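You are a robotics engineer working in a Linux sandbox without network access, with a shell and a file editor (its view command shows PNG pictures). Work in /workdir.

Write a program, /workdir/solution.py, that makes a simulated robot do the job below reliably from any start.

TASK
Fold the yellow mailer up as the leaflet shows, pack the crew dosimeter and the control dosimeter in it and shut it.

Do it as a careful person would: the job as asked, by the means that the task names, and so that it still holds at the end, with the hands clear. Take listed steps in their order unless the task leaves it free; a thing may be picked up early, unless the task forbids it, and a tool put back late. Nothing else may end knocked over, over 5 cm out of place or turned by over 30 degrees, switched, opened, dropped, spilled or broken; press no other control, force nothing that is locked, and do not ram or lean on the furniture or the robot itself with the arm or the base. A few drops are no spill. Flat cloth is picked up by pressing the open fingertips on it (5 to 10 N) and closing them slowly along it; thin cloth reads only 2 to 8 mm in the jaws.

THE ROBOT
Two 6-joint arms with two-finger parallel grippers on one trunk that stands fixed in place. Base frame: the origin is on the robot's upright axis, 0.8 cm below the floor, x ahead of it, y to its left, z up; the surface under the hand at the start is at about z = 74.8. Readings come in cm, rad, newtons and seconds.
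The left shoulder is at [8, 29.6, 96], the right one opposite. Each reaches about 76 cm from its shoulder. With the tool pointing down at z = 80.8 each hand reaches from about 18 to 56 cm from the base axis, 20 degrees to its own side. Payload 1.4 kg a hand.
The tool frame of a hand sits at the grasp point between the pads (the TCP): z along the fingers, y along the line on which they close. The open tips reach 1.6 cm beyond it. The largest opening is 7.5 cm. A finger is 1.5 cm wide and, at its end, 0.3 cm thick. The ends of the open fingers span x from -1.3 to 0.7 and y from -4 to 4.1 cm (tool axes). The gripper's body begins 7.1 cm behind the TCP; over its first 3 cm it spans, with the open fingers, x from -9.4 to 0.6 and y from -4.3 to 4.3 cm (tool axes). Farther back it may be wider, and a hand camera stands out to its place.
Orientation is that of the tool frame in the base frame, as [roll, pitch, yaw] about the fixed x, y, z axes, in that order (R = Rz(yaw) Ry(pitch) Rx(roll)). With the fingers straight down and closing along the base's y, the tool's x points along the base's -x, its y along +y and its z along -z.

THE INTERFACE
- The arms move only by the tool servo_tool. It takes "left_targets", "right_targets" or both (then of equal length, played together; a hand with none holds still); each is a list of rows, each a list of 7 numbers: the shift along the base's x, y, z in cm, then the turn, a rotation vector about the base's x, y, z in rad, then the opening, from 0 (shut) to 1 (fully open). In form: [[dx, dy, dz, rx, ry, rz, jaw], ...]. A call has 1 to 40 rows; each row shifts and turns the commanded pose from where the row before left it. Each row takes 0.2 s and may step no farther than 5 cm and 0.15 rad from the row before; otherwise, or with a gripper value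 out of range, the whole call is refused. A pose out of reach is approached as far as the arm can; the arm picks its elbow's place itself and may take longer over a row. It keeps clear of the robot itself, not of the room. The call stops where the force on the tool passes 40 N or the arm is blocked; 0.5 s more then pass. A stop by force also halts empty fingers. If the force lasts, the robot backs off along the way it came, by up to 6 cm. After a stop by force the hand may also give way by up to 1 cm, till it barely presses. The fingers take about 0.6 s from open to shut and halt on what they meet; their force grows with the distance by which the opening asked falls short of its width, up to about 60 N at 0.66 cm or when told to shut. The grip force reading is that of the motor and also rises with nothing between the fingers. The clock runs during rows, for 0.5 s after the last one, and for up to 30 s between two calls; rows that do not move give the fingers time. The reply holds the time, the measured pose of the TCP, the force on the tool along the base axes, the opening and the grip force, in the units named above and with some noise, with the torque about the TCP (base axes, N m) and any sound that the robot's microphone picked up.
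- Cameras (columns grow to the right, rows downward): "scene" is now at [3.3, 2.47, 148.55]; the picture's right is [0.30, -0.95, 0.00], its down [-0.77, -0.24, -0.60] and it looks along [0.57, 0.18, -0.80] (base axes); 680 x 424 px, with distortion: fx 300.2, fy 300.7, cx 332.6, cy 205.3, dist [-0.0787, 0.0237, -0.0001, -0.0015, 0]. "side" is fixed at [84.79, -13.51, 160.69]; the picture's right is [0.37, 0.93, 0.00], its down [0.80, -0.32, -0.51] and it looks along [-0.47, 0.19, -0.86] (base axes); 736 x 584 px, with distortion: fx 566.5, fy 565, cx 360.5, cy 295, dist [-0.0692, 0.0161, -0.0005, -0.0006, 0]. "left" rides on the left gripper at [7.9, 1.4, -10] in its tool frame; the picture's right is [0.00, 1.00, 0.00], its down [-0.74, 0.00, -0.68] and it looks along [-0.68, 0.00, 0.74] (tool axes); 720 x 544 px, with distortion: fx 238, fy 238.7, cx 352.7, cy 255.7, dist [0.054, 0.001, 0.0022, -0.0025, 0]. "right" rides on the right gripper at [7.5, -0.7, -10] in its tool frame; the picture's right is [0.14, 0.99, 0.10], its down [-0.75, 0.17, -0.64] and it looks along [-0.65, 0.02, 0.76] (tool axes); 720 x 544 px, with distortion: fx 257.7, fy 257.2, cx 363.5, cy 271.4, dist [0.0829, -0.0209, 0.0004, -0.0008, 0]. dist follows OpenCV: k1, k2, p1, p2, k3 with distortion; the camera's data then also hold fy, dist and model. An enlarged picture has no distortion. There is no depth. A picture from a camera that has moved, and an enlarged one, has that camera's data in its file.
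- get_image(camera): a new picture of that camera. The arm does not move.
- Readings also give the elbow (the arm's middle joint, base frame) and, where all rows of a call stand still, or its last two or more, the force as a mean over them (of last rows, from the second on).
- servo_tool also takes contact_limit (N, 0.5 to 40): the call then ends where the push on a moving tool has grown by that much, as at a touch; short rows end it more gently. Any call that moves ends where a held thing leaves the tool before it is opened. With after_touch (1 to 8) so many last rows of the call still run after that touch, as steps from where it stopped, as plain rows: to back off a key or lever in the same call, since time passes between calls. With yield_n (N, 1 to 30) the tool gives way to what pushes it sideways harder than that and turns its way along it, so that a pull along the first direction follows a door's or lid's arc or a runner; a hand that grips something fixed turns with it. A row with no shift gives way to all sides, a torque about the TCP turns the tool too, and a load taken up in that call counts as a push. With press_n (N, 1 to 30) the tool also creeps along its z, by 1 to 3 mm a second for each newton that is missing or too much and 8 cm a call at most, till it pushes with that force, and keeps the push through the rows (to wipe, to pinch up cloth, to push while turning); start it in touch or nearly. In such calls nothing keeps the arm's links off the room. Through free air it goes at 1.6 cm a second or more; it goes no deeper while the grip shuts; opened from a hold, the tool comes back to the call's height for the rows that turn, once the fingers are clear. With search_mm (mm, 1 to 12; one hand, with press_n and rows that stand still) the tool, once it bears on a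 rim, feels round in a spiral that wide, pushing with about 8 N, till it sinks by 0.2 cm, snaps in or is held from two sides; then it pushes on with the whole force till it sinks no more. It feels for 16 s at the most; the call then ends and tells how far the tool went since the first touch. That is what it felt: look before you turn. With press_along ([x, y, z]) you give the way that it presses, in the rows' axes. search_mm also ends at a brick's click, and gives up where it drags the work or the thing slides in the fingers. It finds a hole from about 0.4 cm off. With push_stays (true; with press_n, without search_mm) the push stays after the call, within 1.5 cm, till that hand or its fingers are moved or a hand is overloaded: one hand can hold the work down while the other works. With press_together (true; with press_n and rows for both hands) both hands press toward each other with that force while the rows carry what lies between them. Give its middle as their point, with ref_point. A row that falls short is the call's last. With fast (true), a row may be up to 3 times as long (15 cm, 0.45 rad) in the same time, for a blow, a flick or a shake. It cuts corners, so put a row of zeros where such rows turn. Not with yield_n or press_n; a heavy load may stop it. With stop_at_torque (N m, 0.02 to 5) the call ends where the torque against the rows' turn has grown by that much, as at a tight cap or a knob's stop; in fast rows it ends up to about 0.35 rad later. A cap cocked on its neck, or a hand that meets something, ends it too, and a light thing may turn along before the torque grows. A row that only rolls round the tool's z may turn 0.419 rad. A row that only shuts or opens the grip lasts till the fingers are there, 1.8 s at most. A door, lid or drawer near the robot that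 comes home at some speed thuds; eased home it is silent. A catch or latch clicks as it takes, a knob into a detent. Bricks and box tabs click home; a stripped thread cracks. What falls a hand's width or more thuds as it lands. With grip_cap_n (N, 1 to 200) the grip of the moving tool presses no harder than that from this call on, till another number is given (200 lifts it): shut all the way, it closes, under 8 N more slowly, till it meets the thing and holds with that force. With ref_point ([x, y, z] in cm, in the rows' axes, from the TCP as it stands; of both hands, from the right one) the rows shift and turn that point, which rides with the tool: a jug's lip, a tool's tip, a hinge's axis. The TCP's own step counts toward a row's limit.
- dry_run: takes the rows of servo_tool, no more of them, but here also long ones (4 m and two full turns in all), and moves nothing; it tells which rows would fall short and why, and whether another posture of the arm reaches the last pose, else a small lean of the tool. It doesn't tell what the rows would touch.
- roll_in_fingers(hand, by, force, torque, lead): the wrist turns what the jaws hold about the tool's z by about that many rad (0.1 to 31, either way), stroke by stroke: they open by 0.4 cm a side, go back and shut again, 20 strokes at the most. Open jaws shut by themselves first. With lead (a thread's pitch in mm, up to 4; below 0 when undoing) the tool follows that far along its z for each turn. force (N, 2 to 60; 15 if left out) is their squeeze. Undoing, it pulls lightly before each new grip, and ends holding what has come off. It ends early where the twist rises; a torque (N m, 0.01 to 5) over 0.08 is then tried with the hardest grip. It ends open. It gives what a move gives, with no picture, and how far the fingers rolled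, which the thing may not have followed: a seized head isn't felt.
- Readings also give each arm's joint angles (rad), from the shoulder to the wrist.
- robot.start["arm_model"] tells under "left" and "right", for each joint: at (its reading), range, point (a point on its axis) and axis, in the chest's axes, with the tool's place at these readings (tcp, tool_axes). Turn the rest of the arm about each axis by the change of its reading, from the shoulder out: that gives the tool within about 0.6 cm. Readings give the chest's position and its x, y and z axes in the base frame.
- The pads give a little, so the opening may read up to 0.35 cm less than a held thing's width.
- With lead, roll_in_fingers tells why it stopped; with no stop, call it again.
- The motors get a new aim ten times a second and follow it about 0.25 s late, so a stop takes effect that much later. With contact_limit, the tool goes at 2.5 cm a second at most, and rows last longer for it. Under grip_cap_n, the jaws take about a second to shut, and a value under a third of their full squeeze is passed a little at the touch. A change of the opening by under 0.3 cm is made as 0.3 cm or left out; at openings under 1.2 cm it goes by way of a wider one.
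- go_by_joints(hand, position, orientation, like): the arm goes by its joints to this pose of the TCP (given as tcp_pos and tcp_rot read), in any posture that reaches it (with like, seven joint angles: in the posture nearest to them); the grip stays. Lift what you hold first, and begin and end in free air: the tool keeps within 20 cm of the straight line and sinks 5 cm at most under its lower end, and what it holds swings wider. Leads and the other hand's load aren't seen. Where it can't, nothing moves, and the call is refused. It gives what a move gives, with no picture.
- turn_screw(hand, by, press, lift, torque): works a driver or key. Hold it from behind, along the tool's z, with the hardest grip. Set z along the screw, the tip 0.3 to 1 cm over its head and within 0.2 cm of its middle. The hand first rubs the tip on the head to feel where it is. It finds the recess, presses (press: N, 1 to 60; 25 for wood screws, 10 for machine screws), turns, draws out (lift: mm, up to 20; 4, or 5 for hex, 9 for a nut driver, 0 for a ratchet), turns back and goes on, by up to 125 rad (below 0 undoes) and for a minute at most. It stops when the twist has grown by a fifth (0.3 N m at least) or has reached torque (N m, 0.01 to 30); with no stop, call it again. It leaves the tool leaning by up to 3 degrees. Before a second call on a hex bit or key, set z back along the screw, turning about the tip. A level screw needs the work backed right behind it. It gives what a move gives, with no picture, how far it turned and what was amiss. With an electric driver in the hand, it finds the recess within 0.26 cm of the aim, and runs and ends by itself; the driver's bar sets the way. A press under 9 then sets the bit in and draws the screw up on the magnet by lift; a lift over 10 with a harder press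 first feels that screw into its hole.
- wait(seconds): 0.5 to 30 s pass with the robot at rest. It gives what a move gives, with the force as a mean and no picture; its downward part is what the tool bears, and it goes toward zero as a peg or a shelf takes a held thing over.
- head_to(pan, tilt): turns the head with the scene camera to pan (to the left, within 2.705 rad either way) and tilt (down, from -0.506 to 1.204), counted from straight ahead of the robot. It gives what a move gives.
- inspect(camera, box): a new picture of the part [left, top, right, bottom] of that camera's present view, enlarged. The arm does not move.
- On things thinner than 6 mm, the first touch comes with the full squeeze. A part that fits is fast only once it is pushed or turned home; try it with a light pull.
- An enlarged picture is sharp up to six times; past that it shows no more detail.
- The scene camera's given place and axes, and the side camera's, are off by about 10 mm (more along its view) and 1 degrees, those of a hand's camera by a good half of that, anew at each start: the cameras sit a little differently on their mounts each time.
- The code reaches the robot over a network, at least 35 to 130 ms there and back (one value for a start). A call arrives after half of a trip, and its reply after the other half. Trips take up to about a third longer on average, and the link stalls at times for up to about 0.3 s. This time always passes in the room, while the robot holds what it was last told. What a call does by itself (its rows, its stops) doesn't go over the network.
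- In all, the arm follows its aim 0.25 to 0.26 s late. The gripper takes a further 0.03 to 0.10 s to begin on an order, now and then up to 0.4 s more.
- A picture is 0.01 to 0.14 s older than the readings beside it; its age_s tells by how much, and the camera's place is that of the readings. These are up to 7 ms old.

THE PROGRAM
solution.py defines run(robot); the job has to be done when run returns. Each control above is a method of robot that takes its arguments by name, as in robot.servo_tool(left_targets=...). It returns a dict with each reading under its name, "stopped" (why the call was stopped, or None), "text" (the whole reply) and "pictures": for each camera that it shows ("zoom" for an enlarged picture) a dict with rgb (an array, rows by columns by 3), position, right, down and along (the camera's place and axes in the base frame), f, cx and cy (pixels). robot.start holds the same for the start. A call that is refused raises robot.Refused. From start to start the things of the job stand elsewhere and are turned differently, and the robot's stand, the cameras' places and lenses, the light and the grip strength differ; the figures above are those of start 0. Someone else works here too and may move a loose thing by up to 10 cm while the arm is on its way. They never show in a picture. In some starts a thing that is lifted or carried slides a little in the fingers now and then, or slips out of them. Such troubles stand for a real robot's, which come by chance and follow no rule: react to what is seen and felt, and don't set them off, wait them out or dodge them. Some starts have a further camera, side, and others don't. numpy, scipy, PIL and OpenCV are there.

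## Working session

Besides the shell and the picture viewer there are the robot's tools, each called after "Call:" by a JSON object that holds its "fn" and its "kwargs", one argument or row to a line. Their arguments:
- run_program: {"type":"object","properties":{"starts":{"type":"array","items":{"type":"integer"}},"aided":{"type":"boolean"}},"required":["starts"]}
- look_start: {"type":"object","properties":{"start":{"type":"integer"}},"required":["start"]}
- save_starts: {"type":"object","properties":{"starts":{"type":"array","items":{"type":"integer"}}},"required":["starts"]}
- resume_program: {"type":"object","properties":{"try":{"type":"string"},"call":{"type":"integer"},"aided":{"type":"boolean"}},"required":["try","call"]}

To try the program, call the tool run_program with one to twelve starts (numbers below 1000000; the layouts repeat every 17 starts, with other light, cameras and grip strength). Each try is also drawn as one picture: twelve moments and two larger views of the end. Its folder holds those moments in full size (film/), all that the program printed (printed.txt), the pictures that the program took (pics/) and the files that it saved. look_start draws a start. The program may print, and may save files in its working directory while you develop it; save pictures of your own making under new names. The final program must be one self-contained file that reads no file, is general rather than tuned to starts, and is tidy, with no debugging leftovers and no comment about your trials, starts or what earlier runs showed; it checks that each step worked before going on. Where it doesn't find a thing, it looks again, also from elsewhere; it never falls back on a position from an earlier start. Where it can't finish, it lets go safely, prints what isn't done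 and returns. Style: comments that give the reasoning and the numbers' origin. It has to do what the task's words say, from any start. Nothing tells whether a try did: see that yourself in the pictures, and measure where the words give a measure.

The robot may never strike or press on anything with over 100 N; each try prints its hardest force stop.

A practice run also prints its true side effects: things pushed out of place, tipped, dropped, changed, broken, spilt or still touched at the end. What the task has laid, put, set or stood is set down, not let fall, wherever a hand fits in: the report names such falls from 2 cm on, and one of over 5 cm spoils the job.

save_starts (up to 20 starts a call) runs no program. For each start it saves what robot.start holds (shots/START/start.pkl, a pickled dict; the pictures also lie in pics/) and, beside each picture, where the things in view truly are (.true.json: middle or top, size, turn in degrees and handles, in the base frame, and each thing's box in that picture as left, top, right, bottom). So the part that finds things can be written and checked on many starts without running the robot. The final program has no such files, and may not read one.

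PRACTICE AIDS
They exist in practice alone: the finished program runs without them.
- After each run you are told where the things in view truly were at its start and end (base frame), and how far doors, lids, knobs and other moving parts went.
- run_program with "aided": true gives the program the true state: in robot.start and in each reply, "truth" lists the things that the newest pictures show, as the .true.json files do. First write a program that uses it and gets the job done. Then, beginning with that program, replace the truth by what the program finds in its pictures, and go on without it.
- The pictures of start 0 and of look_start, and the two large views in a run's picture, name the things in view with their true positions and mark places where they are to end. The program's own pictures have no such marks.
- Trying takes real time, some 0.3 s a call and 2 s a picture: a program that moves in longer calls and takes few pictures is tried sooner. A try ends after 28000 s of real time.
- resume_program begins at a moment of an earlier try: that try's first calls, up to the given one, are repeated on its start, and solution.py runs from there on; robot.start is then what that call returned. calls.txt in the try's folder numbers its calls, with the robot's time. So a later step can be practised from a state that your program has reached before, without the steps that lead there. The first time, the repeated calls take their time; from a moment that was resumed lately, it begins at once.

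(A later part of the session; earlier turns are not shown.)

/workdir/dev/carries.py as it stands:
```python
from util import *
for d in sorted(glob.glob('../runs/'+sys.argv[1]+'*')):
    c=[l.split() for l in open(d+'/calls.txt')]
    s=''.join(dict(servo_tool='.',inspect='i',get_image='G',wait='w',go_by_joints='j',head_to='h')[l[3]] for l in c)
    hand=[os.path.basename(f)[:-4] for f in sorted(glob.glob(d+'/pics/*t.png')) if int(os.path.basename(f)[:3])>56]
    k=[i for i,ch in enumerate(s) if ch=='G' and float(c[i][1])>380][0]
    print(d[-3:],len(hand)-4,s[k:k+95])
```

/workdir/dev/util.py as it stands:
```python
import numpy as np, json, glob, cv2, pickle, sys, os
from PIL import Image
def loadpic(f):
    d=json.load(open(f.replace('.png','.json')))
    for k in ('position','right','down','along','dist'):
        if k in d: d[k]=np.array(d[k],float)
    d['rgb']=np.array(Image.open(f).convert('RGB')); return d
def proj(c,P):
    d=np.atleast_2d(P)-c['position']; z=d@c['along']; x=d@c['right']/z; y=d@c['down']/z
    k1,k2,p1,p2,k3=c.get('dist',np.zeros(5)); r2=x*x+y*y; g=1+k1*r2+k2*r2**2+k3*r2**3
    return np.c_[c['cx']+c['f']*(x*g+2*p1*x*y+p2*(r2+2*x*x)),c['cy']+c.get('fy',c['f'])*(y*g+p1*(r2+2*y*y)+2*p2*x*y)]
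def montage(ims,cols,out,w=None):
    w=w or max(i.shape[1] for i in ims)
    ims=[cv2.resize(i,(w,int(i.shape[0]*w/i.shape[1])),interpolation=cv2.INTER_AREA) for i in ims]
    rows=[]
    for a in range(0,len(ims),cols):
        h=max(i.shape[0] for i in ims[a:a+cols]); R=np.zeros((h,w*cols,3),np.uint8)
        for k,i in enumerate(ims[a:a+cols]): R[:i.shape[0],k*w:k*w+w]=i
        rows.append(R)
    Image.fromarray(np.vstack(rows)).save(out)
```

View /tmp/a.png

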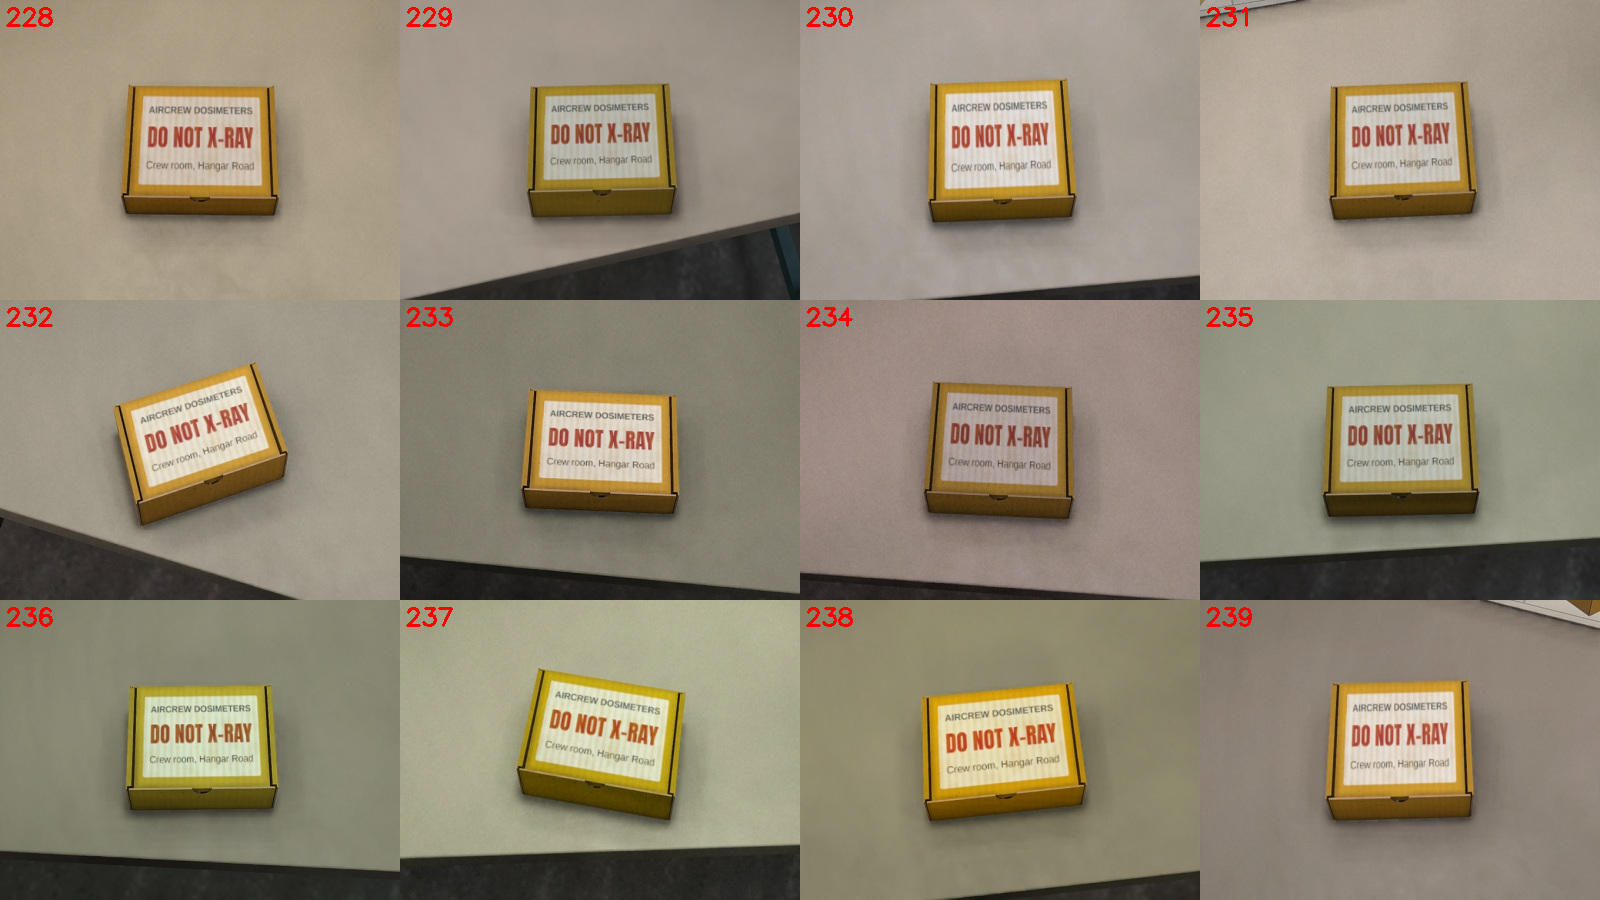

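View /tmp/b.png

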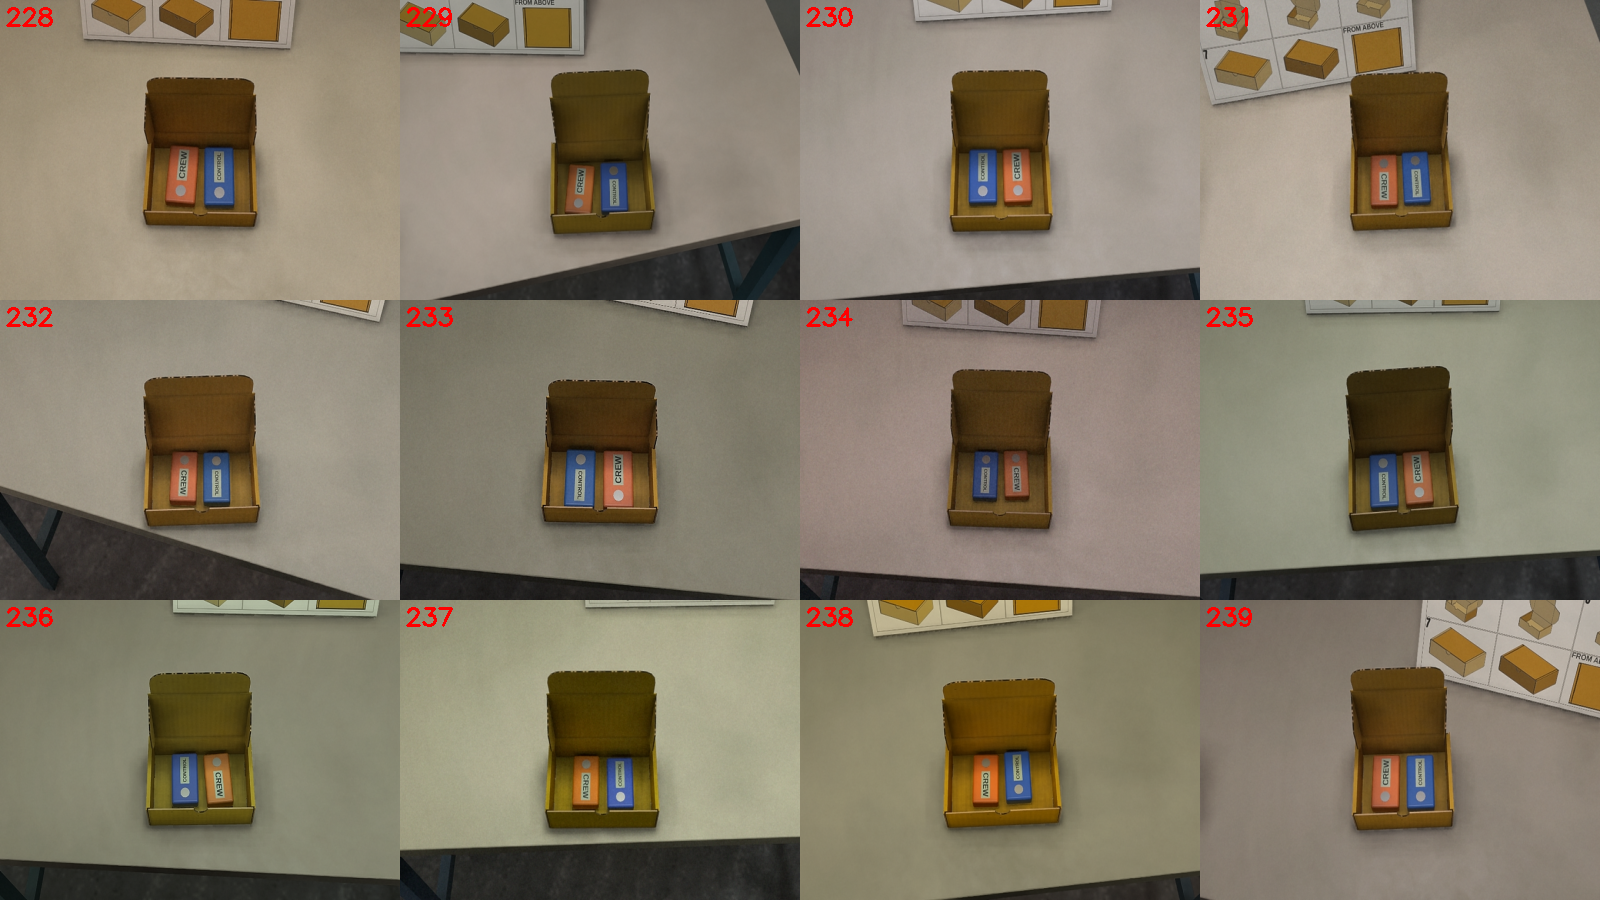

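```bash
cd /workdir/dev; python3 carries.py 087 | cut -c1-90; python3 - <<'E'
from util import *
ims=[]
for r,k in (('100_start233',1),('100_start236',0)):
    fs=sorted(glob.glob(f'../runs/{r}/pics/*.png'))
    hand=[i for i,f in enumerate(fs) if f.endswith('t.png') and int(os.path.basename(f)[:3])>56]
    i=hand[k]
    for f in [fs[i-2]]+fs[i+1:i+4]:
        z=cv2.resize(np.array(Image.open(f).convert('RGB')),(400,300),interpolation=cv2.INTER_AREA)
        cv2.putText(z,r[-3:]+' '+os.path.basename(f)[:3],(5,25),0,.8,(255,0,0),2); ims.append(z)
montage(ims,4,'/tmp/a.png',400)
E
```

```text
204 -4 GiGiiGi.....jiGi.G...i......iiGi.G...i......iii..i...........w..jii..i...........w.
205 -4 GiG.GiiGi.G...i......iiGi.G...i......iii..i...........w..jii..i...........w..jii...
206 -4 GiGiiGi.G...i......iiGi......jiGi.G...i......iii..i...........w..jii..i...........w
207 -4 GiGiiGi.G...i......iiGi.G...i......iii..i...........w..jii..i...........w..jii...i.
208 -4 GiGiiGi.G...i......iiGi....jiGi.G...i......iii..i...........w..jii..i...........w..
209 -4 GiGiiGi.G...i......iiGi.G...i......iii..i...........w..jii..i...........w..jii...i.
210 -4 GiGiiGi.G...i......iiGi.G...i......iii..i...........w..jii..i...........w..jii...i.
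211 -4 GiGiiGi.G...i......iiGi....jiGi.G...i......iii..i...........w..jii..i...........w..
212 -4 GiGiiGi....jiGi.G...i......iiGi....jiGi.....jiGi.G...i......iii..i...........w..jii
213 -4 GiGiiGi.G...i......iiGi.G...i......iii..i...........w..jii..i...........w..jii...i.
214 -4 GiGiiGi......jiGi.G...i......iiGi.G...i......iii..i...........w..jii..i...........w
215 -4 GiG.GiiGi.G...i......iiGi.G...i......iii..i...........w..jii..i...........w..jii...
```

View /tmp/a.png

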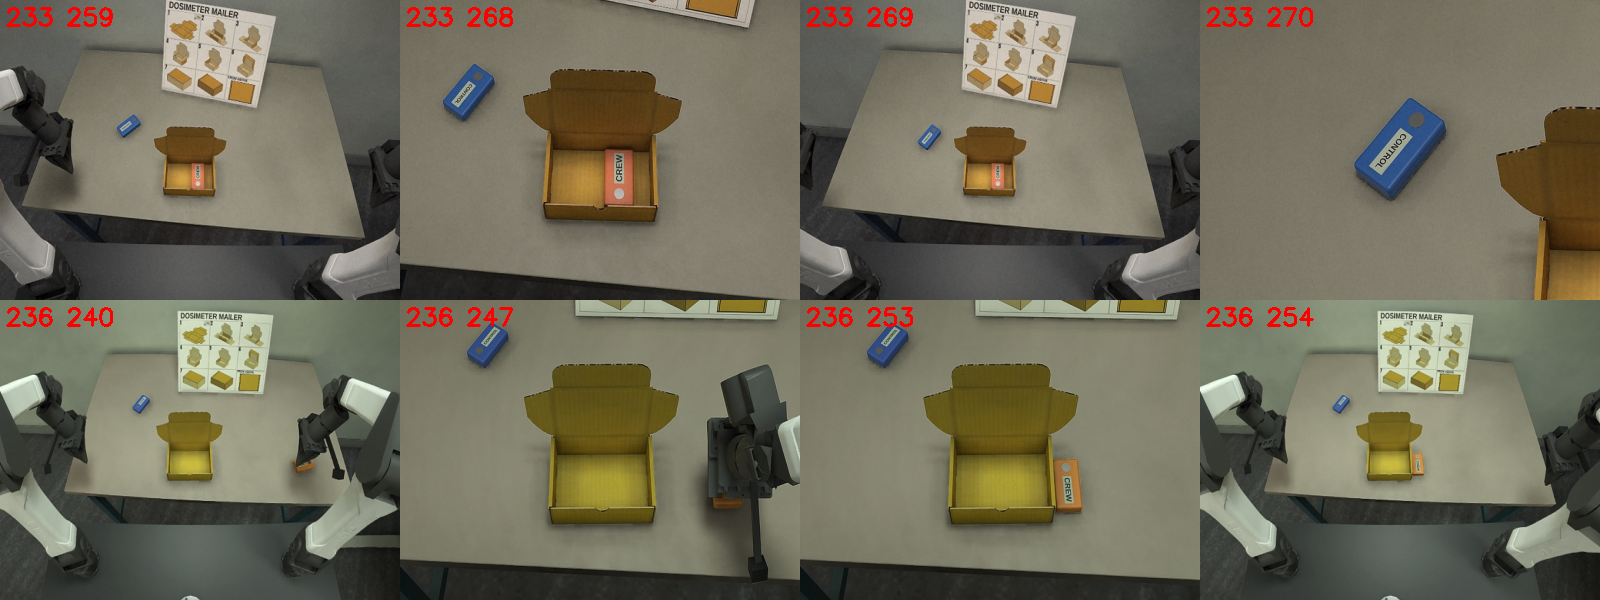

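```bash
cd /workdir; cmp solution.py runs/100_start239/solution.py && echo "same as tested"; python3 -c "import solution; print(solution.run)"; grep -n "^import\|^from\|print(" solution.py
```

```text
same as tested
<function run at 0x7fd530128540>
6:import re
7:from collections import namedtuple
8:from contextlib import suppress
9:from itertools import product
11:import cv2
12:import numpy as np
13:from scipy.ndimage import binary_fill_holes
14:from scipy.optimize import least_squares
15:from scipy.spatial.transform import Rotation
1632:                print(f'Letting go: {trouble}.')
1635:            print('Not done: ' + ', '.join(what for what, *_ in STEPS[i:]) + '.')
1637:    print('The mailer is folded, packed and shut.')
```

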